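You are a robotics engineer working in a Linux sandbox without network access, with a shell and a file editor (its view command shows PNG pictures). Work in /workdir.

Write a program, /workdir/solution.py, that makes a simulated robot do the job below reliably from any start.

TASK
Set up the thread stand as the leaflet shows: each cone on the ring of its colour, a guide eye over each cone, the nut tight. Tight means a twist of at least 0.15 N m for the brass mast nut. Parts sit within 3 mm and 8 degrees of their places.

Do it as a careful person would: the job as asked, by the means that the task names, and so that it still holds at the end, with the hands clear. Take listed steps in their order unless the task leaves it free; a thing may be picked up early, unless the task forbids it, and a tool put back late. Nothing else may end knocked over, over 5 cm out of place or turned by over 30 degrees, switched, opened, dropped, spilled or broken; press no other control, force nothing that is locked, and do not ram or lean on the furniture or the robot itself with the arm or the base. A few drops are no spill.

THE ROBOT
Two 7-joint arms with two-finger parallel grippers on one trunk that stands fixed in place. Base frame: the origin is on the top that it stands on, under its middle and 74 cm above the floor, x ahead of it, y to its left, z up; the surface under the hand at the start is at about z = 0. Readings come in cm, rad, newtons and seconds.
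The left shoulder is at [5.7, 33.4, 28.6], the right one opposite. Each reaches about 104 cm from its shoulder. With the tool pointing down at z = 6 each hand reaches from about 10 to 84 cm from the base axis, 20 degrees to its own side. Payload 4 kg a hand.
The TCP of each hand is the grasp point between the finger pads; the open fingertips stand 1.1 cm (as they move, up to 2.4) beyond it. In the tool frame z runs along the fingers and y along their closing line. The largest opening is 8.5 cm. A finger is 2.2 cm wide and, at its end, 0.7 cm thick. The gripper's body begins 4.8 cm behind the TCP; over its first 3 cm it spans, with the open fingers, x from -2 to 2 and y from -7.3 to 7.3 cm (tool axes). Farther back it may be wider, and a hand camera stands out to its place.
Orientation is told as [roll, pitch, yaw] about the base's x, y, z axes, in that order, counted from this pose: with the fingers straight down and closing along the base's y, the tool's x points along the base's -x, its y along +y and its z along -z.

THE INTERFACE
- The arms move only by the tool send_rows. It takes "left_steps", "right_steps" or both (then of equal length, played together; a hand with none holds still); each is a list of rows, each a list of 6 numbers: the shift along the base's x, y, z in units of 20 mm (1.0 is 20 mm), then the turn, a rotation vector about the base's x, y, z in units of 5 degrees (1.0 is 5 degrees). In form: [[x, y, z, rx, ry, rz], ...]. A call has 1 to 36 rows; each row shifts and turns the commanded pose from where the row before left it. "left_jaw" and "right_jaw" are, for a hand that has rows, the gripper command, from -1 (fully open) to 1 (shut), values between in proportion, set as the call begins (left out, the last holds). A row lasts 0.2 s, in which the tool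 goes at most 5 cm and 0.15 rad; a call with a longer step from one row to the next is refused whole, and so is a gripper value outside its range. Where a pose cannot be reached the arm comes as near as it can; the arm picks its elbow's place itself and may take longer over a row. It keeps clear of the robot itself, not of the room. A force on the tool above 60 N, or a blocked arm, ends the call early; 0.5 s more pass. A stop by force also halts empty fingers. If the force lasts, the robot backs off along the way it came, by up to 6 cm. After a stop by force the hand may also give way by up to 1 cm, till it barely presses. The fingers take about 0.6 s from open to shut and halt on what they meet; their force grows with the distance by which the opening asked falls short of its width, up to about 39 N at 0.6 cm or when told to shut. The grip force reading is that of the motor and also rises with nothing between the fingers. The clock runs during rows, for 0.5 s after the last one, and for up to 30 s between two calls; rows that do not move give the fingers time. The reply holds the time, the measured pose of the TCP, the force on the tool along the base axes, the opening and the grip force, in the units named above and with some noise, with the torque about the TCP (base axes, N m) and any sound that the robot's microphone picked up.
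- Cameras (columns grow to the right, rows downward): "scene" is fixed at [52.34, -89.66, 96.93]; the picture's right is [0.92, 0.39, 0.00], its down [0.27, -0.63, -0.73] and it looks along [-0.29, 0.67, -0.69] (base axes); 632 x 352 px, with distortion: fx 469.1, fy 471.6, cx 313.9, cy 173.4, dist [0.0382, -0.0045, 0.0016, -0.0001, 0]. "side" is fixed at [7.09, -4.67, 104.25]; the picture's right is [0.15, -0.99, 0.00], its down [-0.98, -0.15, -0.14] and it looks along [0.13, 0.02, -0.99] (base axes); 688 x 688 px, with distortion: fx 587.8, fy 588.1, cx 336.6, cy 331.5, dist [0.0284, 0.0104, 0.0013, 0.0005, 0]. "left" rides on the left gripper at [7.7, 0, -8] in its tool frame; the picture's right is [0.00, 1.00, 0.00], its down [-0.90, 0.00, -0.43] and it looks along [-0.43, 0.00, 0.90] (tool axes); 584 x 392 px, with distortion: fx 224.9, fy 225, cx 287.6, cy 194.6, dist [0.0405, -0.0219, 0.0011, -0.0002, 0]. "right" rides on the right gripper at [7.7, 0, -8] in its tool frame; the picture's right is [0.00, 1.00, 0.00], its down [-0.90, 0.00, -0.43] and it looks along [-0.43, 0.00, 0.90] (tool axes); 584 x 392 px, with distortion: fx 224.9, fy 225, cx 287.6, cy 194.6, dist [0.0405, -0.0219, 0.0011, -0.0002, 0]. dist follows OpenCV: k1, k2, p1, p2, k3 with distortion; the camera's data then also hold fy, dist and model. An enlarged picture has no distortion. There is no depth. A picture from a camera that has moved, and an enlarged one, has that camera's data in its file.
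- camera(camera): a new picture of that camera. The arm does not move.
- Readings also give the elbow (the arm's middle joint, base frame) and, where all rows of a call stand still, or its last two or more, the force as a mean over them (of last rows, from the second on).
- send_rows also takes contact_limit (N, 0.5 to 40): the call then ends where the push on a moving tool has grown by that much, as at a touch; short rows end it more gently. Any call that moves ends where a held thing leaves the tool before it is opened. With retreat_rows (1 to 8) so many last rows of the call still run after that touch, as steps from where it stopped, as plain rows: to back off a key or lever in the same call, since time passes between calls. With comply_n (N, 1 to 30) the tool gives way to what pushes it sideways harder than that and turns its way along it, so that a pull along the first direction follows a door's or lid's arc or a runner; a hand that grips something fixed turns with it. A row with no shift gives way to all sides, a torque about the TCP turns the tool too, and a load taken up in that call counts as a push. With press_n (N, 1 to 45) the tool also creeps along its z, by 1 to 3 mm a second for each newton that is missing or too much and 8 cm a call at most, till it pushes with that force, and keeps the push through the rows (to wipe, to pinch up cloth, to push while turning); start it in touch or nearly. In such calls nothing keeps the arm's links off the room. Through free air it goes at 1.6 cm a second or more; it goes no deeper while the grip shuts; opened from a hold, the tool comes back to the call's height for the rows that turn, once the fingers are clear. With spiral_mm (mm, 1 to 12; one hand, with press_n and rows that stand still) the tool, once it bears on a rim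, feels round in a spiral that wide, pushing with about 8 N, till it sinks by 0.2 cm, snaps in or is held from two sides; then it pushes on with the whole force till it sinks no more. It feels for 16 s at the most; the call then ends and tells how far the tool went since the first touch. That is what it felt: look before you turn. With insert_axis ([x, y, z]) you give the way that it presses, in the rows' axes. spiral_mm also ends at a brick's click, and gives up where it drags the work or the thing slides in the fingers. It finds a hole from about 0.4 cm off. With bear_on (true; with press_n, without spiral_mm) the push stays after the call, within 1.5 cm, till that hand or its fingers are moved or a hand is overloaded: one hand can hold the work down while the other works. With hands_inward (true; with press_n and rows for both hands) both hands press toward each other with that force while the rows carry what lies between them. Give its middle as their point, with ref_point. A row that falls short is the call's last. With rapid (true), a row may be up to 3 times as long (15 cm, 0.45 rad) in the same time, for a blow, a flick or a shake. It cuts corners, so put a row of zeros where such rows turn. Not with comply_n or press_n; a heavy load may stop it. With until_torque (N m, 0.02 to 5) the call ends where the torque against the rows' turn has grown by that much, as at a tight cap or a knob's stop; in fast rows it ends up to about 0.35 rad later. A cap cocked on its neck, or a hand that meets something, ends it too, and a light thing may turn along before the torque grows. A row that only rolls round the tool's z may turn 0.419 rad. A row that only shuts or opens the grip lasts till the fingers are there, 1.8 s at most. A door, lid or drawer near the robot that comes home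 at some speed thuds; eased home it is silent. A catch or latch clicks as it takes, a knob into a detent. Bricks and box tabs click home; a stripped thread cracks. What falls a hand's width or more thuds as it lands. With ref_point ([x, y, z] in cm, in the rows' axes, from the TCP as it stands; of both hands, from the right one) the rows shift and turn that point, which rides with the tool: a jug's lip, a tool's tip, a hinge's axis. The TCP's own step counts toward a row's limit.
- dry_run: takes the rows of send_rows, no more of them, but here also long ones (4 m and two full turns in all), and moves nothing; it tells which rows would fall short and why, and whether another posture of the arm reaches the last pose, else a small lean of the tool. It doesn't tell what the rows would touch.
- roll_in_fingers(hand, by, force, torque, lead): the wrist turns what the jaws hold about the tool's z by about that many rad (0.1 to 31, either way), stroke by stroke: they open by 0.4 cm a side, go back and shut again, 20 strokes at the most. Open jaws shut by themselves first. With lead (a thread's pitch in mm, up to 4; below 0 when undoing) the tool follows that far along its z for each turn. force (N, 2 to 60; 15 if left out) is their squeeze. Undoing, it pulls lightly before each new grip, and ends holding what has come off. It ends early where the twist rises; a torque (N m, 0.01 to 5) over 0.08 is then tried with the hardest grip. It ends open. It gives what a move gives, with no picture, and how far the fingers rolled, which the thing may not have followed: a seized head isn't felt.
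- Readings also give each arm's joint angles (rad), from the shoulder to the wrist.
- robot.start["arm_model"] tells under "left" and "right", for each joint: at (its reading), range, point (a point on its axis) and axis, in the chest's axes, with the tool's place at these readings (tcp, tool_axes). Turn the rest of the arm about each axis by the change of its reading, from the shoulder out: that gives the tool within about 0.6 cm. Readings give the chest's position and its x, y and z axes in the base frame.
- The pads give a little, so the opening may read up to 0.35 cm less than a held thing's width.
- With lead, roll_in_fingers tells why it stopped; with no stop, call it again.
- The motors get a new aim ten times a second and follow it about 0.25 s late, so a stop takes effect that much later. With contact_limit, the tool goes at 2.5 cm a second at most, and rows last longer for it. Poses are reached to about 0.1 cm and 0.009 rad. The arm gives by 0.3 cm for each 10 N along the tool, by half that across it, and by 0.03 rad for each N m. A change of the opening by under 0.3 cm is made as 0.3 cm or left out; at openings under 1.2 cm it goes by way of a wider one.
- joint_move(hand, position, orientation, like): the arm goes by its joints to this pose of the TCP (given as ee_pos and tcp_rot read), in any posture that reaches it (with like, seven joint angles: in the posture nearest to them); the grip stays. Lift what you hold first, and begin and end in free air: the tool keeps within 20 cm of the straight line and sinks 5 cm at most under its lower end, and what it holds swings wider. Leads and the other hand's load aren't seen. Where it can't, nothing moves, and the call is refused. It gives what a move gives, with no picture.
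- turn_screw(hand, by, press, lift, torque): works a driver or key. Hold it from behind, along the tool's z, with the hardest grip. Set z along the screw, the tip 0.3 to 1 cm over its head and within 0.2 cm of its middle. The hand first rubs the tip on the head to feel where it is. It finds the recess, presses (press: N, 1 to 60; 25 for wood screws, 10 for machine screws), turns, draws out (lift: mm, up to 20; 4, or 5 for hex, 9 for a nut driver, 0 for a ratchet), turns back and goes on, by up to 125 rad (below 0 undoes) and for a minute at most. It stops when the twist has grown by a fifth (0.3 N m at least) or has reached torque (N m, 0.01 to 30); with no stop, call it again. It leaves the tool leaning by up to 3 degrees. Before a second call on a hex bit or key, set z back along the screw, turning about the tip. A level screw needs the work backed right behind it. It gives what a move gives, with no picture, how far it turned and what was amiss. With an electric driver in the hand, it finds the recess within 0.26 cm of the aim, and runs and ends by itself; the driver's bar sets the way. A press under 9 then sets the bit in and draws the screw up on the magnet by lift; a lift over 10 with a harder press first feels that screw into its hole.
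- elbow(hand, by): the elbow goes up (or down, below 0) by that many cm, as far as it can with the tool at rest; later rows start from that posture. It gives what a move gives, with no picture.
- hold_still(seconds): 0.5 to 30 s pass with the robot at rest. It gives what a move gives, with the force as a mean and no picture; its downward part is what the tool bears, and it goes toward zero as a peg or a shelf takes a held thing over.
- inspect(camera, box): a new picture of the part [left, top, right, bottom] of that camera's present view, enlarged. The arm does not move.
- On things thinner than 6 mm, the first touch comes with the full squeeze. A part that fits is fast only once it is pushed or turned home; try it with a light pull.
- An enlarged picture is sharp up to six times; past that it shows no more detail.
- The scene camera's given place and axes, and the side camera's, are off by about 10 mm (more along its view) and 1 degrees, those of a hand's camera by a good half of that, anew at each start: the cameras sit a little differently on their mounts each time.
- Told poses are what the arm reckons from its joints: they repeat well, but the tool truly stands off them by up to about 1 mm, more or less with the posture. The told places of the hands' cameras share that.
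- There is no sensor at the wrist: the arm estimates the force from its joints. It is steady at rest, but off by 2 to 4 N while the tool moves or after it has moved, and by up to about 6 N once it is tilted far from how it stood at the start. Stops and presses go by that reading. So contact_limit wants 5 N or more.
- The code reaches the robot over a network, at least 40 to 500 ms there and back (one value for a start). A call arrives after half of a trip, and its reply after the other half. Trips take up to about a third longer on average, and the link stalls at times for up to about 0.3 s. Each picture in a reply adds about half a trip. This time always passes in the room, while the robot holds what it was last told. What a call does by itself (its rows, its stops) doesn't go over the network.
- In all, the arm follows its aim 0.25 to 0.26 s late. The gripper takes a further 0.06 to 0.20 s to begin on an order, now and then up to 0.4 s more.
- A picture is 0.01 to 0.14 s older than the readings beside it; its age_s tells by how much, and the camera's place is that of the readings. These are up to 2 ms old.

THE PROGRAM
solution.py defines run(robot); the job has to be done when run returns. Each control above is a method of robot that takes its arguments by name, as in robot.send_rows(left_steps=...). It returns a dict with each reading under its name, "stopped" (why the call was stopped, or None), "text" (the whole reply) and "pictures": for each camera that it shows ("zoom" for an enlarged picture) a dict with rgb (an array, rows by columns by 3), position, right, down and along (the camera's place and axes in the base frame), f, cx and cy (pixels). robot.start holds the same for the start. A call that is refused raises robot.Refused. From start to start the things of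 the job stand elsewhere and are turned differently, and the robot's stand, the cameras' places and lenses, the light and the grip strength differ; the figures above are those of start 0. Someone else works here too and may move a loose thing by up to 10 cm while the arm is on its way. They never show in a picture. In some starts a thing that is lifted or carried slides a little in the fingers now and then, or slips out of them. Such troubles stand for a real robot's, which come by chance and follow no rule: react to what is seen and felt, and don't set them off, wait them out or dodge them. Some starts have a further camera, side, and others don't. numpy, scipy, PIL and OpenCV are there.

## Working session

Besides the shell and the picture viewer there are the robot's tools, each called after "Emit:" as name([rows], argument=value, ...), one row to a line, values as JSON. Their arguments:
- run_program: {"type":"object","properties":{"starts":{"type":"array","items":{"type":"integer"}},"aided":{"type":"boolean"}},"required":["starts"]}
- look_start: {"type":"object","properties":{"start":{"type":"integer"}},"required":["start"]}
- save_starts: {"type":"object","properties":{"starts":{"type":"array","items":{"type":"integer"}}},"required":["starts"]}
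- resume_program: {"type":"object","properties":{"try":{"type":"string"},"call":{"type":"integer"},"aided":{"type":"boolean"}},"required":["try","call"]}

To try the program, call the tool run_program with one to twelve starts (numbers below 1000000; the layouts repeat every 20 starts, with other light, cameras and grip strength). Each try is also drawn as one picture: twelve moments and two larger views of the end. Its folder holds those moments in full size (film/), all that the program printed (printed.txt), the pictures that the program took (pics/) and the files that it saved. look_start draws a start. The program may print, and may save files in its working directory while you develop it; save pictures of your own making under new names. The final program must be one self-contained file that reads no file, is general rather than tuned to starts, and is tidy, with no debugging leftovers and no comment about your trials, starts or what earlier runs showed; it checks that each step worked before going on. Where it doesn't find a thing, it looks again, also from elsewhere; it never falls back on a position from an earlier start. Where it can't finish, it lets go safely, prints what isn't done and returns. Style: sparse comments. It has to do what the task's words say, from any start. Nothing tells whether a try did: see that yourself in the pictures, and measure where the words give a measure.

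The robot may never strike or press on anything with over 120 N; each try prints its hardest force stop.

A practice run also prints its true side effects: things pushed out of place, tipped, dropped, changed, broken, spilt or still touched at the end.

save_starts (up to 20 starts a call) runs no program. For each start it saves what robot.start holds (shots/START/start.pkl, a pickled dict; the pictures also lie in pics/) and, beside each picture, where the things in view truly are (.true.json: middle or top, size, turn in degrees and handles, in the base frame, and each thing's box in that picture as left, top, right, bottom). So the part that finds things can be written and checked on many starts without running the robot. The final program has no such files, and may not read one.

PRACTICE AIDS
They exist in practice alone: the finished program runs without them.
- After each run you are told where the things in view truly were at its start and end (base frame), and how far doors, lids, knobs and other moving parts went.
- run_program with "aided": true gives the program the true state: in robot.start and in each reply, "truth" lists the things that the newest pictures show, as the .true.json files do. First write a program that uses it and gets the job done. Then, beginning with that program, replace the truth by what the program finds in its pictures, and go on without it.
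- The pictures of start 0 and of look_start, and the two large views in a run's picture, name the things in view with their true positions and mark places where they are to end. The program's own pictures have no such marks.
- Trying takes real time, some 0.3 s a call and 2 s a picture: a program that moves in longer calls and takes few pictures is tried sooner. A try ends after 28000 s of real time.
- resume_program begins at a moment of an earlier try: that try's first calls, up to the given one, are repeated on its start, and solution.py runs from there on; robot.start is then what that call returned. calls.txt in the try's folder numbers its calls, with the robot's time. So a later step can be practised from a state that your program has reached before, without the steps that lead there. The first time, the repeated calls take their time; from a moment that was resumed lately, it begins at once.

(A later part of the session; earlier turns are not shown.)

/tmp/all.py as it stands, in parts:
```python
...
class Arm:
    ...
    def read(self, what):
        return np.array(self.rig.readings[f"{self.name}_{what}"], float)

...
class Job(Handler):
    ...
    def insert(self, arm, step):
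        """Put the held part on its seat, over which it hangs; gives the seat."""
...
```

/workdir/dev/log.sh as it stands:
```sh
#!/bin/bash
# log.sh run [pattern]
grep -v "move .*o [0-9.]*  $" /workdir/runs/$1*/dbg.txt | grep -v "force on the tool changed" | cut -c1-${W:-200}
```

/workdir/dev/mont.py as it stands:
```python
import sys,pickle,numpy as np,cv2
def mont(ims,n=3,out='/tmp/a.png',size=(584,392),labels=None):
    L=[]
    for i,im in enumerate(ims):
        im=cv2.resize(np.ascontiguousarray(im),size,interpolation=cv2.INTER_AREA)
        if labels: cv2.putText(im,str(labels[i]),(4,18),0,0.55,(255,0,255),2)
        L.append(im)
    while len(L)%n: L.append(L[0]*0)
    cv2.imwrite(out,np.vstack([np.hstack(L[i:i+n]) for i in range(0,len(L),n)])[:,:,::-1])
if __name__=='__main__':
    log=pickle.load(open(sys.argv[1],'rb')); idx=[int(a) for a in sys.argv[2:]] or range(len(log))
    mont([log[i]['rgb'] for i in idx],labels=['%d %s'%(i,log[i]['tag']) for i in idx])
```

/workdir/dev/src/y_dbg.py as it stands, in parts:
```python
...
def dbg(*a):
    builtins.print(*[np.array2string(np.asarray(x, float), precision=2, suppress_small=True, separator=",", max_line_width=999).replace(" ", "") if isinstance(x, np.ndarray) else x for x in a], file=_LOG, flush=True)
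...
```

Emit:
run_program(starts=[4,5,6,7,9,13,14,16,19], aided=true)

```text
start 4: the program ran to its end; ended at 950 s after 783 calls; force stops 0; side effects: none; picture: runs/014_start4/film.png
truly, at the start (base frame, cm): thread stand base middle [25.6, -9.2, 2.7], turned -94.0 degrees; felt washer middle [36.4, 8.5, 0.4], turned 49.0 degrees; cone holder middle [25.9, -30.6, 1.7], turned -75.0 degrees; felt washer middle [27.8, 21.2, 0.4], turned 136.0 degrees; cone holder middle [30.1, -39.6, 1.7], turned -9.0 degrees; felt washer middle [13.4, 11.4, 0.4], turned -92.0 degrees; cone holder middle [19.5, -32.4, 1.7], turned -106.0 degrees; blue thread cone middle [48.6, 16.1, 5.0], turned -61.0 degrees; red thread cone middle [45.9, -22.9, 5.0], turned 124.0 degrees; yellow thread cone middle [36.9, 20.7, 5.0], turned -3.0 degrees; stand mast middle [47.2, -9.1, 10.1], turned -106.0 degrees; thread guide middle [18.4, -47.9, 0.8], turned -87.0 degrees; brass mast nut middle [44.9, -1.8, 0.7], turned 104.0 degrees; green thread cone middle [48.0, -32.0, 5.0], turned 90.0 degrees; mast block middle [47.2, -9.1, 1.8], turned -106.0 degrees; leaflet middle [63.6, -11.0, 13.3], turned -90.0 degrees
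truly, at the end (base frame, cm): thread stand base middle [25.6, -9.2, 2.7], turned -94.0 degrees; felt washer middle [23.2, -4.3, 1.8], turned 53.0 degrees; cone holder middle [22.6, -13.7, 3.9], turned -71.0 degrees; felt washer middle [31.1, -9.6, 1.8], turned 110.0 degrees; cone holder middle [23.3, -4.3, 3.9], turned 76.0 degrees; felt washer middle [22.6, -13.7, 1.8], turned -142.0 degrees; cone holder middle [31.0, -9.6, 3.9], turned -26.0 degrees; blue thread cone middle [31.1, -9.6, 7.2], turned -80.0 degrees; red thread cone middle [23.3, -4.4, 7.2], turned 156.0 degrees; yellow thread cone middle [22.6, -13.7, 7.2], turned -15.0 degrees; stand mast middle [25.6, -9.2, 10.7], turned -94.0 degrees; thread guide middle [18.4, -47.9, 0.8], turned -87.0 degrees; brass mast nut middle [44.9, -1.8, 0.7], turned 104.0 degrees; chest section middle [27.8, -64.5, 1.2], turned -79.0 degrees; hip section middle [37.7, -64.6, 1.2], turned -102.0 degrees
truly, parts that move: light switch rocker turns from -7 (shut) to 7 (open) degrees: 7 at the start, 7 to 7 on the way, 7 at the end
Trying again: the washer slipped out of the fingers.
Trying again: the cone is not where it was.
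Trying again: the mast is not where it was.
Trying again: the base was not found.
Trying again: the base was not found.
Trying again: the base was not found.
Trying again: the base was not found.
Trying again: the base was not found.
Trying again: the base was not found.
Giving up: too many attempts failed.
Not done: fitting the guide, fitting the nut, tightening the nut, setting the guide's eyes over the cones.

start 5: the program ran to its end; ended at 31 s after 26 calls; force stops 0; side effects: none; picture: runs/014_start5/film.png
truly, at the start (base frame, cm): thread stand base middle [27.8, 10.2, 2.7], turned -134.0 degrees; felt washer middle [12.9, 20.5, 0.4], turned -39.0 degrees; cone holder middle [11.0, 3.4, 1.7], turned 134.0 degrees; felt washer middle [36.0, 29.1, 0.4], turned -107.0 degrees; cone holder middle [-8.0, 10.5, 1.7], turned -168.0 degrees; felt washer middle [29.5, 42.3, 0.4], turned 52.0 degrees; cone holder middle [8.6, -3.7, 1.7], turned -92.0 degrees; blue thread cone middle [49.5, 16.4, 5.0], turned -15.0 degrees; red thread cone middle [45.4, 6.4, 5.0], turned 121.0 degrees; yellow thread cone middle [51.6, 27.9, 5.0], turned 118.0 degrees; stand mast middle [35.7, -3.2, 10.1], turned -145.0 degrees; thread guide middle [2.1, -16.2, 0.8], turned -110.0 degrees; brass mast nut middle [2.0, 12.1, 0.7], turned 46.0 degrees; mast block middle [35.7, -3.2, 1.8], turned -145.0 degrees; leaflet middle [48.3, -13.0, 13.3], turned -135.0 degrees; green thread cone middle [21.9, -17.7, 5.0], turned 45.0 degrees
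truly, at the end (base frame, cm): thread stand base middle [27.8, 10.2, 2.7], turned -134.0 degrees; felt washer middle [12.9, 20.5, 0.4], turned -39.0 degrees; cone holder middle [11.0, 3.4, 1.7], turned 134.0 degrees; felt washer middle [36.0, 29.1, 0.4], turned -107.0 degrees; cone holder middle [-8.0, 10.5, 1.7], turned -168.0 degrees; felt washer middle [29.5, 42.3, 0.4], turned 52.0 degrees; cone holder middle [8.6, -3.7, 1.7], turned -92.0 degrees; blue thread cone middle [49.5, 16.4, 5.0], turned -15.0 degrees; red thread cone middle [45.4, 6.4, 5.0], turned 121.0 degrees; yellow thread cone middle [51.6, 27.9, 5.0], turned 118.0 degrees; stand mast middle [35.7, -3.2, 10.1], turned -145.0 degrees; thread guide middle [2.1, -16.2, 0.8], turned -110.0 degrees; brass mast nut middle [2.0, 12.1, 0.7], turned 46.0 degrees; mast block middle [35.7, -3.2, 1.8], turned -145.0 degrees; leaflet middle [48.3, -13.0, 13.3], turned -135.0 degrees; green thread cone middle [21.9, -17.7, 5.0], turned 45.0 degrees
Trying again: the right arm has no way out.
Trying again: the right arm has no way out.
Trying again: the right arm has no way out.
Trying again: the right arm has no way out.
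Trying again: the right arm has no way out.
Trying again: the right arm has no way out.
Trying again: the right arm has no way out.
Giving up: too many attempts failed.
Trying again: the right arm has no way out.
Trying again: the right arm has no way out.
Trying again: the right arm has no way out.
Trying again: the right arm has no way out.
Trying again: the right arm has no way out.
Trying again: the right arm has no way out.
Trying again: the right arm has no way out.
The hands could not be got clear.
Not done: fitting the washer, fitting the washer, fitting the washer, fitting the holder, fitting the holder, fitting the holder, fitting the cone, fitting the cone, fitting the cone, fitting the mast, fitting the guide, fitting the nut, tightening the nut, setting the guide's eyes over the cones.

start 6: the program ran to its end; ended at 756 s after 436 calls; force stops 0; side effects: none; picture: runs/014_start6/film.png
truly, at the start (base frame, cm): thread stand base middle [26.3, 42.7, 2.7], turned -97.0 degrees; felt washer middle [17.9, 82.1, 0.4], turned -71.0 degrees; cone holder middle [46.2, 30.9, 1.7], turned 2.0 degrees; felt washer middle [10.0, 64.7, 0.4], turned 177.0 degrees; cone holder middle [17.4, 28.6, 1.7], turned -97.0 degrees; felt washer middle [50.4, 70.9, 0.4], turned -100.0 degrees; cone holder middle [18.8, 20.7, 1.7], turned 65.0 degrees; blue thread cone middle [33.6, 64.5, 5.0], turned 139.0 degrees; red thread cone middle [38.1, 8.2, 5.0], turned 179.0 degrees; yellow thread cone middle [32.5, 78.5, 5.0], turned -25.0 degrees; stand mast middle [43.8, 39.0, 10.1], turned -79.0 degrees; thread guide middle [30.4, 21.9, 0.8], turned -54.0 degrees; brass mast nut middle [10.9, 10.2, 0.7], turned -73.0 degrees; hip section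 middle [37.7, -9.6, 1.2], turned -102.0 degrees; green thread cone middle [48.0, 23.0, 5.0], turned 90.0 degrees; rib section middle [46.5, -9.5, 1.2], turned -86.0 degrees
truly, at the end (base frame, cm): thread stand base middle [26.3, 42.7, 2.7], turned -97.0 degrees; felt washer middle [24.3, 47.8, 1.8], turned -127.0 degrees; cone holder middle [24.2, 47.7, 3.9], turned -53.0 degrees; felt washer middle [23.0, 38.5, 1.8], turned 64.0 degrees; cone holder middle [31.6, 42.1, 3.9], turned -103.0 degrees; felt washer middle [31.7, 42.0, 1.8], turned -177.0 degrees; cone holder middle [23.1, 38.4, 3.9], turned -1.0 degrees; blue thread cone middle [31.6, 42.1, 7.2], turned 109.0 degrees; red thread cone middle [24.3, 47.7, 7.2], turned -137.0 degrees; yellow thread cone middle [23.0, 38.5, 7.2], turned -63.0 degrees; stand mast middle [26.3, 42.7, 10.7], turned -38.0 degrees; thread guide middle [25.8, 44.0, 18.2], turned 21.0 degrees; brass mast nut middle [26.3, 42.7, 19.7], turned -46.0 degrees; midriff section middle [26.3, -51.9, 1.2], turned -108.0 degrees
Trying again: the cone slipped out of the fingers.
The thread stand is set up.

start 7: the program ran to its end; ended at 877 s after 441 calls; force stops 0; side effects: none; picture: runs/014_start7/film.png
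truly, at the start (base frame, cm): thread stand base middle [27.4, -10.3, 2.7], turned -89.0 degrees; felt washer middle [45.2, 11.7, 0.4], turned 10.0 degrees; cone holder middle [8.9, -42.8, 1.7], turned 31.0 degrees; felt washer middle [25.8, 13.7, 0.4], turned -11.0 degrees; cone holder middle [7.8, -17.7, 1.7], turned -112.0 degrees; felt washer middle [37.0, 10.6, 0.4], turned -106.0 degrees; cone holder middle [20.3, -35.4, 1.7], turned 133.0 degrees; blue thread cone middle [36.8, 18.8, 5.0], turned 101.0 degrees; red thread cone middle [45.6, -45.6, 5.0], turned 154.0 degrees; yellow thread cone middle [47.6, -1.3, 5.0], turned -45.0 degrees; stand mast middle [45.9, -12.2, 10.1], turned -65.0 degrees; thread guide middle [33.6, -35.4, 0.8], turned -22.0 degrees; brass mast nut middle [32.4, 3.3, 0.7], turned 36.0 degrees; green thread cone middle [48.0, -32.0, 5.0], turned 90.0 degrees; leaflet middle [63.3, -11.0, 13.3], turned -91.0 degrees; mast block middle [45.9, -12.2, 1.8], turned -65.0 degrees
truly, at the end (base frame, cm): thread stand base middle [27.4, -10.3, 2.7], turned -89.0 degrees; felt washer middle [32.7, -10.2, 1.8], turned 12.0 degrees; cone holder middle [24.8, -15.0, 3.9], turned 152.0 degrees; felt washer middle [24.6, -5.7, 1.8], turned 15.0 degrees; cone holder middle [32.8, -10.2, 3.9], turned -89.0 degrees; felt washer middle [24.8, -15.1, 1.8], turned -134.0 degrees; cone holder middle [24.6, -5.7, 3.9], turned 178.0 degrees; blue thread cone middle [32.8, -10.2, 7.2], turned 79.0 degrees; red thread cone middle [24.5, -5.7, 7.2], turned -130.0 degrees; yellow thread cone middle [24.8, -15.0, 7.2], turned -44.0 degrees; stand mast middle [27.4, -10.4, 10.7], turned -28.0 degrees; thread guide middle [26.7, -9.2, 18.2], turned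 31.0 degrees; brass mast nut middle [27.4, -10.4, 19.7], turned 18.0 degrees; chest section middle [27.8, -64.5, 1.2], turned -79.0 degrees; hip section middle [37.7, -64.6, 1.2], turned -102.0 degrees
Trying again: the washer slipped out of the fingers.
The thread stand is set up.

start 9: the program ran to its end; ended at 802 s after 409 calls; force stops 0; side effects: none; picture: runs/014_start9/film.png
truly, at the start (base frame, cm): thread stand base middle [31.6, -5.9, 2.7], turned -94.0 degrees; felt washer middle [46.0, 13.8, 0.4], turned 62.0 degrees; cone holder middle [26.8, -22.5, 1.7], turned -58.0 degrees; felt washer middle [54.3, 25.6, 0.4], turned 5.0 degrees; cone holder middle [25.3, -33.4, 1.7], turned 71.0 degrees; felt washer middle [34.1, 13.1, 0.4], turned 57.0 degrees; cone holder middle [14.9, -17.0, 1.7], turned -131.0 degrees; blue thread cone middle [33.3, 22.9, 5.0], turned 25.0 degrees; red thread cone middle [47.2, -15.2, 5.0], turned 100.0 degrees; yellow thread cone middle [35.8, -23.9, 5.0], turned 71.0 degrees; stand mast middle [47.7, -5.1, 10.1], turned -95.0 degrees; thread guide middle [36.7, -40.9, 0.8], turned -95.0 degrees; brass mast nut middle [31.2, -30.8, 0.7], turned 91.0 degrees; leaflet middle [63.1, -4.1, 13.3], turned -89.0 degrees; mast block middle [47.7, -5.1, 1.8], turned -95.0 degrees; green thread cone middle [48.0, -27.0, 5.0], turned 90.0 degrees
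truly, at the end (base frame, cm): thread stand base middle [31.6, -5.9, 2.7], turned -94.0 degrees; felt washer middle [37.0, -6.2, 1.8], turned 67.0 degrees; cone holder middle [29.2, -1.1, 3.9], turned -53.0 degrees; felt washer middle [28.6, -10.5, 1.8], turned -120.0 degrees; cone holder middle [28.6, -10.5, 3.9], turned 82.0 degrees; felt washer middle [29.2, -1.1, 1.8], turned 50.0 degrees; cone holder middle [37.0, -6.3, 3.9], turned -105.0 degrees; blue thread cone middle [37.0, -6.3, 7.2], turned 4.0 degrees; red thread cone middle [29.2, -1.1, 7.2], turned 103.0 degrees; yellow thread cone middle [28.6, -10.5, 7.2], turned 67.0 degrees; stand mast middle [31.6, -5.9, 10.7], turned -93.0 degrees; thread guide middle [32.9, -6.0, 18.2], turned -94.0 degrees; brass mast nut middle [31.6, -5.9, 19.7], turned 117.0 degrees; chest section middle [27.8, -59.5, 1.2], turned -79.0 degrees; form plate middle [26.5, -72.5, 1.3], turned -84.0 degrees; hip section middle [37.8, -59.5, 1.2], turned -102.0 degrees
Trying again: the washer is not where it was.
Trying again: the washer slipped out of the fingers.
The thread stand is set up.

start 13: the program ran to its end; ended at 757 s after 399 calls; force stops 0; side effects: none; picture: runs/014_start13/film.png
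truly, at the start (base frame, cm): thread stand base middle [17.8, 8.8, 2.7], turned -90.0 degrees; felt washer middle [16.1, 34.2, 0.4], turned 67.0 degrees; cone holder middle [9.5, -15.6, 1.7], turned -77.0 degrees; felt washer middle [18.6, 24.8, 0.4], turned -169.0 degrees; cone holder middle [0.8, -14.3, 1.7], turned 96.0 degrees; felt washer middle [30.4, 28.3, 0.4], turned -45.0 degrees; cone holder middle [35.4, -27.0, 1.7], turned 170.0 degrees; blue thread cone middle [38.5, 19.5, 5.0], turned 88.0 degrees; red thread cone middle [37.4, -2.3, 5.0], turned 11.0 degrees; yellow thread cone middle [32.8, 38.7, 5.0], turned 154.0 degrees; stand mast middle [36.7, 9.5, 10.1], turned -115.0 degrees; thread guide middle [22.8, -10.8, 0.8], turned -55.0 degrees; brass mast nut middle [20.0, -28.4, 0.7], turned 160.0 degrees; leaflet middle [53.7, 6.1, 13.3], turned -91.0 degrees; green thread cone middle [38.0, -12.0, 5.0], turned 90.0 degrees; mast block middle [36.7, 9.5, 1.8], turned -115.0 degrees
truly, at the end (base frame, cm): thread stand base middle [17.8, 8.8, 2.7], turned -90.0 degrees; felt washer middle [15.1, 4.1, 1.8], turned 154.0 degrees; cone holder middle [15.1, 4.1, 3.9], turned -24.0 degrees; felt washer middle [15.1, 13.5, 1.8], turned -156.0 degrees; cone holder middle [15.1, 13.5, 3.9], turned 171.0 degrees; felt washer middle [23.1, 8.8, 1.8], turned -14.0 degrees; cone holder middle [23.1, 8.8, 3.9], turned -145.0 degrees; blue thread cone middle [23.2, 8.8, 7.2], turned 58.0 degrees; red thread cone middle [15.1, 13.5, 7.2], turned 72.0 degrees; yellow thread cone middle [15.1, 4.1, 7.2], turned 72.0 degrees; stand mast middle [17.8, 8.8, 10.7], turned -151.0 degrees; thread guide middle [19.1, 8.8, 18.2], turned -92.0 degrees; brass mast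 nut middle [17.8, 8.8, 19.7], turned 158.0 degrees; belly section middle [26.1, -57.0, 1.2], turned -95.0 degrees; form plate middle [16.5, -57.5, 1.3], turned -84.0 degrees; shoulder section middle [35.5, -57.0, 1.2], turned -105.0 degrees
The thread stand is set up.

start 14: the program ran to its end; ended at 1012 s after 781 calls; force stops 0; side effects: none; picture: runs/014_start14/film.png
truly, at the start (base frame, cm): thread stand base middle [26.6, -11.3, 2.7], turned 88.0 degrees; felt washer middle [40.4, 13.2, 0.4], turned -149.0 degrees; cone holder middle [20.9, -26.2, 1.7], turned -14.0 degrees; felt washer middle [33.0, 4.4, 0.4], turned 157.0 degrees; cone holder middle [40.3, -46.2, 1.7], turned 15.0 degrees; felt washer middle [5.4, 10.0, 0.4], turned -102.0 degrees; cone holder middle [41.4, -19.3, 1.7], turned 100.0 degrees; blue thread cone middle [28.9, 13.6, 5.0], turned -126.0 degrees; red thread cone middle [32.8, -28.2, 5.0], turned -94.0 degrees; yellow thread cone middle [40.9, -2.4, 5.0], turned -90.0 degrees; stand mast middle [41.7, -11.3, 10.1], turned -103.0 degrees; thread guide middle [10.5, -45.1, 0.8], turned 91.0 degrees; brass mast nut middle [12.5, 2.8, 0.7], turned -85.0 degrees; green thread cone middle [43.0, -32.0, 5.0], turned 90.0 degrees; leaflet middle [57.7, -9.7, 13.3], turned -90.0 degrees; mast block middle [41.7, -11.3, 1.8], turned -103.0 degrees
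truly, at the end (base frame, cm): thread stand base middle [26.6, -11.3, 2.7], turned 88.0 degrees; felt washer middle [21.3, -11.1, 1.8], turned -129.0 degrees; cone holder middle [21.3, -11.1, 3.9], turned -1.0 degrees; felt washer middle [29.5, -6.7, 1.8], turned 152.0 degrees; cone holder middle [29.4, -6.7, 3.9], turned 80.0 degrees; felt washer middle [29.2, -16.0, 1.8], turned -158.0 degrees; cone holder middle [29.1, -16.0, 3.9], turned 92.0 degrees; blue thread cone middle [21.2, -11.2, 7.2], turned -155.0 degrees; red thread cone middle [29.2, -16.0, 7.2], turned -58.0 degrees; yellow thread cone middle [29.4, -6.7, 7.2], turned -108.0 degrees; stand mast middle [26.6, -11.3, 10.7], turned -92.0 degrees; thread guide middle [29.6, 14.7, 0.8], turned -29.0 degrees; brass mast nut middle [12.5, 2.8, 0.7], turned -85.0 degrees; chest section middle [22.8, -64.5, 1.2], turned -79.0 degrees; hip section middle [32.8, -64.5, 1.2], turned -102.0 degrees
Trying again: the washer is not where it was.
Trying again: the cone slipped out of the fingers.
Trying again: the mast is not where it was.
Trying again: the base was not found.
Trying again: the base was not found.
Trying again: the base was not found.
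Trying again: the base was not found.
Trying again: the base was not found.
Trying again: the base was not found.
Giving up: too many attempts failed.
Not done: fitting the guide, fitting the nut, tightening the nut, setting the guide's eyes over the cones.

start 16: the program ran to its end; ended at 665 s after 384 calls; force stops 0; side effects: none; picture: runs/014_start16/film.png
truly, at the start (base frame, cm): thread stand base middle [26.2, 10.1, 2.7], turned -91.0 degrees; felt washer middle [6.2, 21.0, 0.4], turned -25.0 degrees; cone holder middle [19.2, -17.5, 1.7], turned -176.0 degrees; felt washer middle [29.6, 26.6, 0.4], turned 170.0 degrees; cone holder middle [10.6, 1.3, 1.7], turned -153.0 degrees; felt washer middle [16.1, 32.4, 0.4], turned 144.0 degrees; cone holder middle [30.5, -26.9, 1.7], turned 29.0 degrees; blue thread cone middle [33.1, 35.4, 5.0], turned -107.0 degrees; red thread cone middle [41.7, -0.9, 5.0], turned 135.0 degrees; yellow thread cone middle [41.2, 26.3, 5.0], turned -126.0 degrees; stand mast middle [42.1, 8.7, 10.1], turned -93.0 degrees; thread guide middle [33.2, -14.9, 0.8], turned -65.0 degrees; brass mast nut middle [22.1, -5.5, 0.7], turned 78.0 degrees; green thread cone middle [43.0, -12.0, 5.0], turned 90.0 degrees; leaflet middle [58.4, 10.0, 13.3], turned -90.0 degrees; mast block middle [42.1, 8.7, 1.8], turned -93.0 degrees
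truly, at the end (base frame, cm): thread stand base middle [26.2, 10.1, 2.7], turned -91.0 degrees; felt washer middle [23.6, 14.9, 1.8], turned -65.0 degrees; cone holder middle [31.7, 10.0, 3.9], turned -155.0 degrees; felt washer middle [31.6, 10.1, 1.8], turned -147.0 degrees; cone holder middle [23.5, 5.5, 3.9], turned -123.0 degrees; felt washer middle [23.4, 5.5, 1.8], turned 86.0 degrees; cone holder middle [23.7, 14.8, 3.9], turned 55.0 degrees; blue thread cone middle [31.7, 10.0, 7.2], turned -153.0 degrees; red thread cone middle [23.6, 14.8, 7.2], turned 134.0 degrees; yellow thread cone middle [23.6, 5.5, 7.2], turned -173.0 degrees; stand mast middle [26.3, 10.1, 10.7], turned -90.0 degrees; thread guide middle [27.6, 10.1, 18.2], turned -92.0 degrees; brass mast nut middle [26.3, 10.1, 19.7], turned 88.0 degrees; form plate middle [21.5, -57.5, 1.3], turned -84.0 degrees; belly section middle [31.1, -57.0, 1.2], turned -95.0 degrees; chest section middle [22.8, -44.5, 1.2], turned -79.0 degrees
truly, parts that move: light switch rocker turns from -7 (shut) to 7 (open) degrees: 7 at the start, 7 to 7 on the way, 7 at the end
The thread stand is set up.

start 19: the program ran to its end; ended at 30 s after 24 calls; force stops 0; side effects: none; picture: runs/014_start19/film.png
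truly, at the start (base frame, cm): thread stand base middle [33.3, -17.6, 2.7], turned -46.0 degrees; felt washer middle [18.8, -8.0, 0.4], turned 43.0 degrees; cone holder middle [41.5, -48.8, 1.7], turned -55.0 degrees; felt washer middle [1.3, -16.4, 0.4], turned -115.0 degrees; cone holder middle [48.6, -31.8, 1.7], turned 99.0 degrees; felt washer middle [14.9, 2.5, 0.4], turned 64.0 degrees; cone holder middle [53.0, -24.6, 1.7], turned -88.0 degrees; blue thread cone middle [30.7, 7.3, 5.0], turned -31.0 degrees; red thread cone middle [36.4, 1.2, 5.0], turned 44.0 degrees; yellow thread cone middle [20.5, 19.7, 5.0], turned 21.0 degrees; stand mast middle [45.1, -6.8, 10.1], turned -30.0 degrees; thread guide middle [27.3, -42.9, 0.8], turned -56.0 degrees; brass mast nut middle [13.6, -24.6, 0.7], turned -134.0 degrees; mast block middle [45.1, -6.8, 1.8], turned -30.0 degrees; leaflet middle [56.9, 3.9, 13.3], turned -44.0 degrees; green thread cone middle [60.1, -20.5, 5.0], turned 135.0 degrees
truly, at the end (base frame, cm): thread stand base middle [33.3, -17.6, 2.7], turned -46.0 degrees; felt washer middle [18.8, -8.0, 0.4], turned 43.0 degrees; cone holder middle [41.5, -48.8, 1.7], turned -55.0 degrees; felt washer middle [1.3, -16.4, 0.4], turned -115.0 degrees; cone holder middle [48.6, -31.8, 1.7], turned 99.0 degrees; felt washer middle [14.9, 2.5, 0.4], turned 64.0 degrees; cone holder middle [53.0, -24.6, 1.7], turned -88.0 degrees; blue thread cone middle [30.7, 7.3, 5.0], turned -31.0 degrees; red thread cone middle [36.4, 1.2, 5.0], turned 44.0 degrees; yellow thread cone middle [20.5, 19.7, 5.0], turned 21.0 degrees; stand mast middle [45.1, -6.8, 10.1], turned -30.0 degrees; thread guide middle [27.3, -42.9, 0.8], turned -56.0 degrees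; brass mast nut middle [13.6, -24.6, 0.7], turned -134.0 degrees; mast block middle [45.1, -6.8, 1.8], turned -30.0 degrees; leaflet middle [56.9, 3.9, 13.3], turned -44.0 degrees; green thread cone middle [60.1, -20.5, 5.0], turned 135.0 degrees
Trying again: the left arm has no way out.
Trying again: the left arm has no way out.
Trying again: the left arm has no way out.
Trying again: the left arm has no way out.
Trying again: the left arm has no way out.
Trying again: the left arm has no way out.
Trying again: the left arm has no way out.
Giving up: too many attempts failed.
Trying again: the left arm has no way out.
Trying again: the left arm has no way out.
Trying again: the left arm has no way out.
Trying again: the left arm has no way out.
Trying again: the left arm has no way out.
Trying again: the left arm has no way out.
Trying again: the left arm has no way out.
The hands could not be got clear.
Not done: fitting the washer, fitting the washer, fitting the washer, fitting the holder, fitting the holder, fitting the holder, fitting the cone, fitting the cone, fitting the cone, fitting the mast, fitting the guide, fitting the nut, tightening the nut, setting the guide's eyes over the cones.
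```

```bash
cd /workdir; for s in 4 6 7 9 13 14 16; do echo "== $s"; grep -E "TROUBLE|TRUTH|DROP|off by|stuck|picture #" runs/014_start$s/dbg.txt | cut -c1-170 | uniq;  done; for s in 5 19; do echo == $s; head -8 runs/014_start$s/dbg.txt | cut -c1-300; done
```

```text
== 4
DROP washer [13.5,11.43,5.75] 2.90 times; it has an f, cx and cy of its own
  picture #23
  picture #24
TROUBLE the washer slipped out of the fingers
  peek stuck #68 c198 [('holder', [22.6, -13.8, 6.8], -71.0), ('washer', [22.6, -13.7, 1.8], -142.0)]
TRUTH new place red thread cone [41.5,-16.6,5.] tilt 0 yaw 123.0 c239
TROUBLE the cone is not where it was
TROUBLE the mast is not where it was
TROUBLE the base was not found
== 6
TRUTH new place mast block [43.8,39.,1.8] tilt 0 yaw -79.0 c9
DROP cone [38.03,8.31,11.68] right_elbow: [5.2, -32.41, 70.72]
  picture #69
  picture #70
TROUBLE the cone slipped out of the fingers
TRUTH new place brass mast nut [28.9,20.7,0.7] tilt 0 yaw -86.0 c395
  guide is off by -6.1 deg
  guide is off by -1.1 deg
== 7
DROP washer [25.76,13.67,5.73] 3.00 times; it has an f, cx and cy of its own
  picture #28
  picture #29
TROUBLE the washer slipped out of the fingers
TRUTH new place felt washer [32.8,-10.2,4.8] tilt 9 yaw 12.0 c146
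  peek stuck #40 c146 [('washer', [32.8, -10.2, 4.8], 12.0)]
  guide is off by -5.0 deg
  guide is off by -0.7 deg
== 9
TRUTH new place felt washer [62.2,27.4,0.4] tilt 0 yaw 17.0 c115
TROUBLE the washer is not where it was
TRUTH new place felt washer [24.7,9.8,0.4] tilt 0 yaw -110.0 c139
DROP washer [22.67,8.5,16.41] 3.69 times; it has an f, cx and cy of its own
  picture #49
  picture #50
TROUBLE the washer slipped out of the fingers
  guide is off by -6.4 deg
  guide is off by -0.6 deg
== 13
TRUTH new place felt washer [15.1,4.1,5.1] tilt 23 yaw 151.0 c138
  peek stuck #50 c138 [('washer', [15.1, 4.1, 5.1], 151.0)]
  guide is off by -6.2 deg
  guide is off by -2.9 deg
  guide is off by -1.9 deg
== 14
TRUTH new place felt washer [29.5,-6.7,4.1] tilt 11 yaw 152.0 c98
  peek stuck #33 c99 [('washer', [29.5, -6.7, 4.1], 152.0)]
TRUTH new place felt washer [4.1,15.,0.4] tilt 0 yaw -109.0 c142
TROUBLE the washer is not where it was
DROP cone [32.85,-28.29,20.46] 
  picture #99
  picture #100
TROUBLE the cone slipped out of the fingers
TROUBLE the mast is not where it was
TRUTH new place thread guide [29.6,14.7,0.8] tilt 0 yaw -29.0 c412
TROUBLE the base was not found
== 16
  guide is off by -7.2 deg
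  guide is off by -1.4 deg
== 5
leaflet [41.6,-5.68,-0.81] 1.59 true-err [0.13, 0.5, -0.02]
TROUBLE the right arm has no way out
TROUBLE the right arm has no way out
leaflet [41.6,-5.64,-0.81] 1.60 true-err [0.12, 0.53, -0.02]
TROUBLE the right arm has no way out
leaflet [41.6,-5.64,-0.81] 1.59 true-err [0.12, 0.53, -0.02]
TROUBLE the right arm has no way out
leaflet [41.6,-5.68,-0.81] 1.58 true-err [0.13, 0.5, -0.02]
== 19
leaflet [49.71,-2.8,0.8] 1.81 true-err [-0.48, 0.24, -0.01]
TROUBLE the left arm has no way out
TROUBLE the left arm has no way out
leaflet [49.71,-2.8,0.8] 1.80 true-err [-0.48, 0.24, -0.01]
TROUBLE the left arm has no way out
leaflet [49.94,-2.76,0.81] 1.82 true-err [-0.26, 0.28, 0.01]
TROUBLE the left arm has no way out
leaflet [49.71,-2.8,0.8] 1.80 true-err [-0.48, 0.24, -0.01]
```

```bash
cd /workdir; for s in 4 6 7 9 14; do echo "== $s"; grep -B7 -A0 "^DROP" runs/014_start$s/dbg.txt | cut -c1-230; done
```

```text
== 4
    move right [13.47,11.41,2.22,-0.65,0.] miss [0.05,-0.04,-0.03] [-1.59,1.21,3.5] F [-0.8,-0.4,-1.8] o 6.99  
    move right [13.48,11.4,2.21,-0.65,-0.] miss [0.04,-0.,-0.] [-1.59,1.21,2.8] F [-1.1,0.1,-1.4] o 5.19 stopped in row 3 (right hand): the held thing left the tool; the commanded pose is now the measured one 
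    move right [13.52,11.4,2.21,-0.65,-0.] miss [0.01,0.01,0.02] [0.,0.,0.] F [-1.3,0.1,-0.5] o 5.19  
  gripped 5.19 1.5
    move right [13.52,11.4,5.72,-0.65,-0.] miss [-0.02,0.03,0.03] [0.,0.,0.] F [-1.,0.4,-2.2] o 4.96  
  hold washer [0.,-0.36,0.] [0.04,0.07,-0.] match 0.05 #21 c56 true-err [-0.18, -0.36, 3.52]
  hold washer [-1.26,0.56,-1.01] [-3.63,308.18,0.61] match 0.35 #22 c56 true-err [-0.53, 1.07, 2.49]
DROP washer [13.5,11.43,5.75] 2.90 times; it has an f, cx and cy of its own
== 6
    move left [38.05,8.28,21.65,1.44,0.] miss [0.05,0.04,0.04] [-5.22,-1.33,0.11] F [0.5,0.1,1.] o 6.48  
    move left [38.05,8.28,13.65,1.44,0.] miss [0.03,0.02,-0.01] [-4.96,0.65,0.1] F [0.2,0.9,2.4] o 6.48  
  fit cone red [38.04,8.3,0.] yaw 0.000 match 1.00 #68 c234 true-err [-0.06, 0.1, 0.0]
    move left [38.04,8.3,8.15,1.44,0.] miss [-0.01,0.03,0.04] [-5.22,-1.33,0.11] F [-0.5,0.5,0.9] o 6.48  
    move left [38.04,8.31,8.16,1.44,0.] miss [-0.01,0.01,0.03] [-4.23,-1.46,0.09] F [-0.6,-0.4,0.8] o 4.79  
  gripped 4.79 31.4
    move left [38.04,8.31,11.65,1.44,0.] miss [-0.01,-0.,0.03] [-3.43,-1.57,0.07] F [0.1,0.2,-0.6] o 3.76 stopped in row 4 (left hand): the held thing left the tool; the commanded pose is now the measured one 
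DROP cone [38.03,8.31,11.68] right_elbow: [5.2, -32.41, 70.72]
== 7
  fit washer  [25.79,13.67,0.] yaw 0.000 match 1.00 #25 c108 true-err [-0.01, -0.03, 0.0]
    move right [25.79,13.67,2.22,-1.83,0.] miss [-0.04,-0.04,-0.06] [1.93,-0.52,-0.4] F [0.5,-1.1,1.2] o 6.99  
    move right [25.79,13.66,2.21,-1.83,0.] miss [0.,0.01,-0.05] [-2.51,3.78,0.67] F [0.1,0.4,-1.8] o 5.05  
  gripped 5.05 0.
    move right [25.79,13.66,5.72,-1.83,-0.] miss [-0.03,0.01,0.01] [-2.96,-4.38,-0.45] F [0.4,-1.8,-0.5] o 4.83 stopped in row 4 (right hand): the held thing left the tool; the commanded pose is now the measured one 
  hold washer [0.18,-0.23,-0.] [0.09,-0.03,0.] match 0.05 #26 c112 true-err [-0.29, -0.05, 3.57]
  hold washer [-1.21,0.31,-1.31] [-5.99,277.84,0.94] match 0.36 #27 c112 true-err [0.58, 1.04, 2.25]
DROP washer [25.76,13.67,5.73] 3.00 times; it has an f, cx and cy of its own
== 9
  hold washer [-0.03,-0.16,-0.] [0.47,-1.07,0.] match 0.43 #45 c135 true-err [-0.21, 0.09, 0.06]
  hold washer [0.42,0.01,-0.69] [-5.99,-104.39,-0.13] match 0.76 #46 c135 true-err [-0.15, -0.36, -0.63]
    move left [62.17,27.36,15.72,-1.83,-0.] miss [0.05,0.01,0.06] [1.41,-2.45,-1.21] F [1.5,0.6,0.2] o 4.95  
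    move left [25.6,-4.69,16.44,1.38,0.1] miss [-2.93,13.19,-0.03] [15.43,-2.32,346.45] F [-0.5,-0.1,0.7] o 4.84 stopped in row 30 (left hand): the held thing left the tool; the commanded pose is now the measured one 
TRUTH new place felt washer [24.7,9.8,0.4] tilt 0 yaw -110.0 c139
  hold washer [-0.29,-0.24,0.] [0.,-0.,0.] match 0.01 #47 c139 true-err [-1.75, -1.41, 13.47]
  hold washer [-1.06,0.5,0.43] [0.,-44.52,0.] match 0.02 #48 c139 true-err [-2.36, -2.31, 13.88]
DROP washer [22.67,8.5,16.41] 3.69 times; it has an f, cx and cy of its own
== 14
    move left [32.84,-28.28,13.78,1.96,0.14] miss [-0.06,0.,-0.06] [2.64,-2.12,-0.08] F [-2.,0.3,-0.3] o 6.4  
  fit cone red [32.83,-28.26,0.] yaw 0.000 match 0.99 #98 c317 true-err [0.03, -0.06, 0.0]
    move left [32.85,-28.29,8.28,1.96,0.14] miss [0.03,-0.03,-0.08] [2.64,-2.12,1.92] F [0.6,0.5,1.4] o 6.4  
    move left [32.85,-28.3,8.27,1.96,0.14] miss [0.01,-0.03,-0.03] [0.06,3.24,0.71] F [-0.1,-0.5,-0.9] o 4.55  
  gripped 4.55 26.9
    move left [32.86,-28.3,11.78,1.96,0.14] miss [0.09,0.05,0.04] [-0.18,3.14,0.57] F [-0.7,0.8,-2.6] o 4.55  
    move left [32.87,-28.29,21.78,1.96,0.14] miss [-0.02,0.,-1.32] [1.86,2.92,0.59] F [-0.9,-0.2,-1.8] o 3.85 stopped in row 4 (left hand): the held thing left the tool; the commanded pose is now the measured one 
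DROP cone [32.85,-28.29,20.46] 
```

```bash
cd /workdir; for s in 4 14; do W=170 dev/log.sh 014_start$s | grep -A9 "^STEP guide" | head -12; done; python3 - <<'E'
import sys,cv2; sys.path.insert(0,'/workdir/dev')
from mont import mont
import glob,re
L=[('014_start9',45),('014_start9',46),('014_start7',40),('014_start13',50),('014_start14',33)]
for s in('4','14'):
    t=open('/workdir/runs/014_start%s/dbg.txt'%s).read(); t=t[t.index('STEP guide'):]
    L+=[('014_start'+s,int(n)) for n in re.findall(r'fit mast.*?#(\d+)',t)[:2]]
mont([cv2.imread('/workdir/runs/%s/fit%03da.jpg'%l)[:,:,::-1] for l in L],labels=['%s %d'%l for l in L],n=3,size=(584,392))
E
```

```text
STEP guide 440.7 c345 real 449
pick guide [17.1,-47.88,0.] right [-15.,130.72] cost 6.8
  fit guide  [17.07,-48.01,0.] yaw 0.056 match 0.99 #114 c348 true-err [-1.33, -0.11, -0.0] 0.2
  fit guide  [17.11,-48.03,0.] yaw 0.056 match 0.98 #115 c351 true-err [-1.29, -0.13, -0.0] 0.2
  gripped 2.41 31.
  fit mast  [25.68,-9.26,1.41] yaw 2.019 match 0.00 #115 c360 true-err [0.08, -0.06, 0.03] -0.3
  fit mast  [25.68,-9.26,1.41] yaw 2.019 match 0.00 #115 c361 true-err [0.08, -0.06, 0.03] -0.3
TROUBLE the mast is not where it was
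  hold guide [0.07,-0.04,-0.02] [3.72,-6.49,24.37] match 0.40 #116 c364 true-err [-1.27, -0.28, -0.03] -7.6
  hold guide [0.09,-0.11,0.02] [-1.62,3.06,148.52] match 0.96 #117 c364 true-err [-1.23, -0.35, 0.01] -0.5
STEP guide 481.1 c369 real 483
lookout right 31 18 ['base']
STEP guide 504.5 c385 real 492
pick guide [11.87,-45.12,0.] right [-30.,128.65] cost 9.1
  fit guide  [11.89,-45.18,0.] yaw 1.066 match 0.98 #120 c388 true-err [1.39, -0.08, 0.0] 0.1
  fit guide  [11.89,-45.12,0.] yaw 1.066 match 0.99 #121 c391 true-err [1.39, -0.02, -0.0] 0.1
  gripped 2.42 26.6
  fit mast  [26.69,-11.36,1.42] yaw 1.019 match 0.00 #121 c400 true-err [0.09, -0.06, 0.04] 0.4
  fit mast  [26.69,-11.36,1.42] yaw 1.019 match 0.00 #121 c401 true-err [0.09, -0.06, 0.04] 0.4
TROUBLE the mast is not where it was
  hold guide [-0.44,-0.2,0.03] [-2.68,-4.25,32.25] match 0.33 #122 c404 true-err [-1.13, -1.01, 0.04] -7.0
  hold guide [0.12,0.23,0.02] [-4.85,0.02,160.64] match 0.83 #123 c404 true-err [-0.46, -1.27, 0.03] 0.4
STEP guide 546.6 c409 real 529
lookout right 31 18 ['base']
```

View /tmp/a.png

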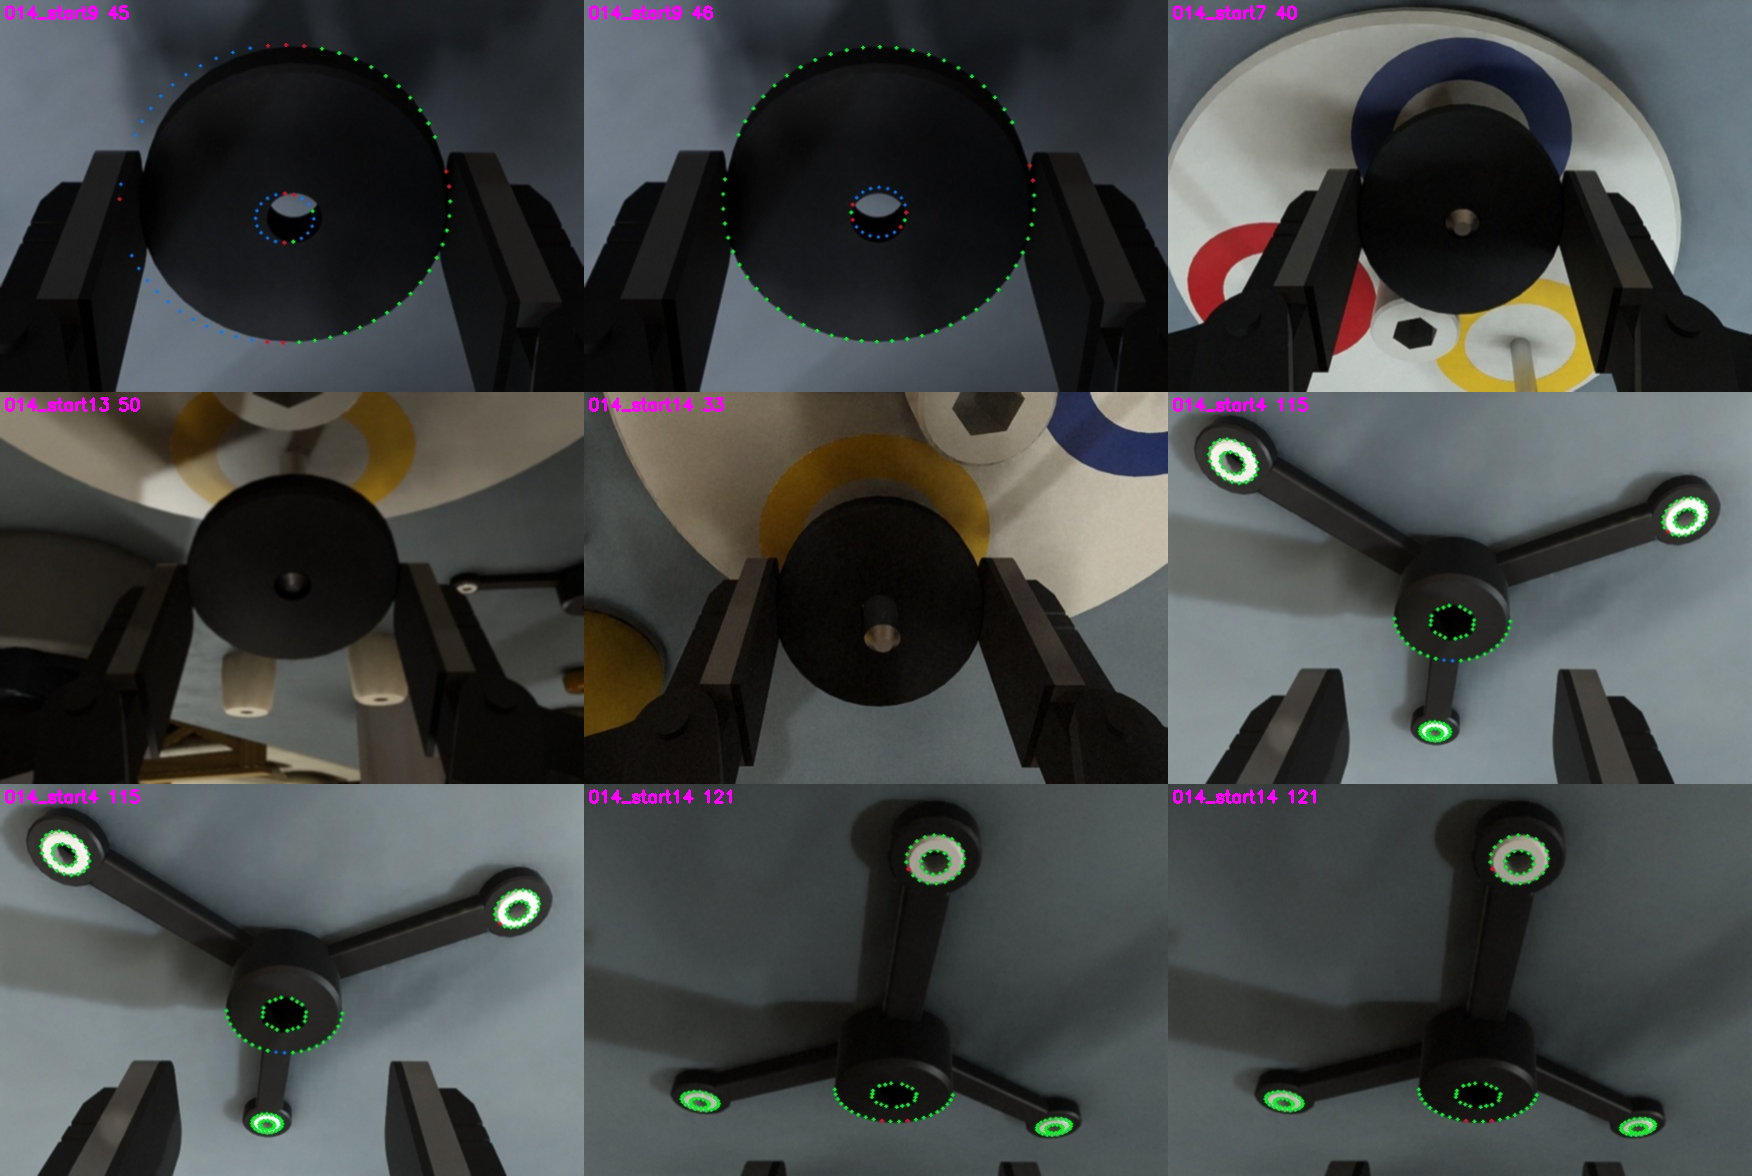

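```bash
cd /workdir; python3 - <<'E'
import sys,cv2; sys.path.insert(0,'/workdir/dev')
from mont import mont
L=['runs/014_start%d/film.png'%n for n in (5,19)]
ims=[cv2.imread('/workdir/shots/%d/pics/000_%s.png'%(n,c)) for n in (5,19) for c in ('scene','left','right')]
mont([i[:,:,::-1] for i in ims],labels=['5','5L','5R','19','19L','19R'],n=3,size=(584,360))
E
```

```text
(no output)
```

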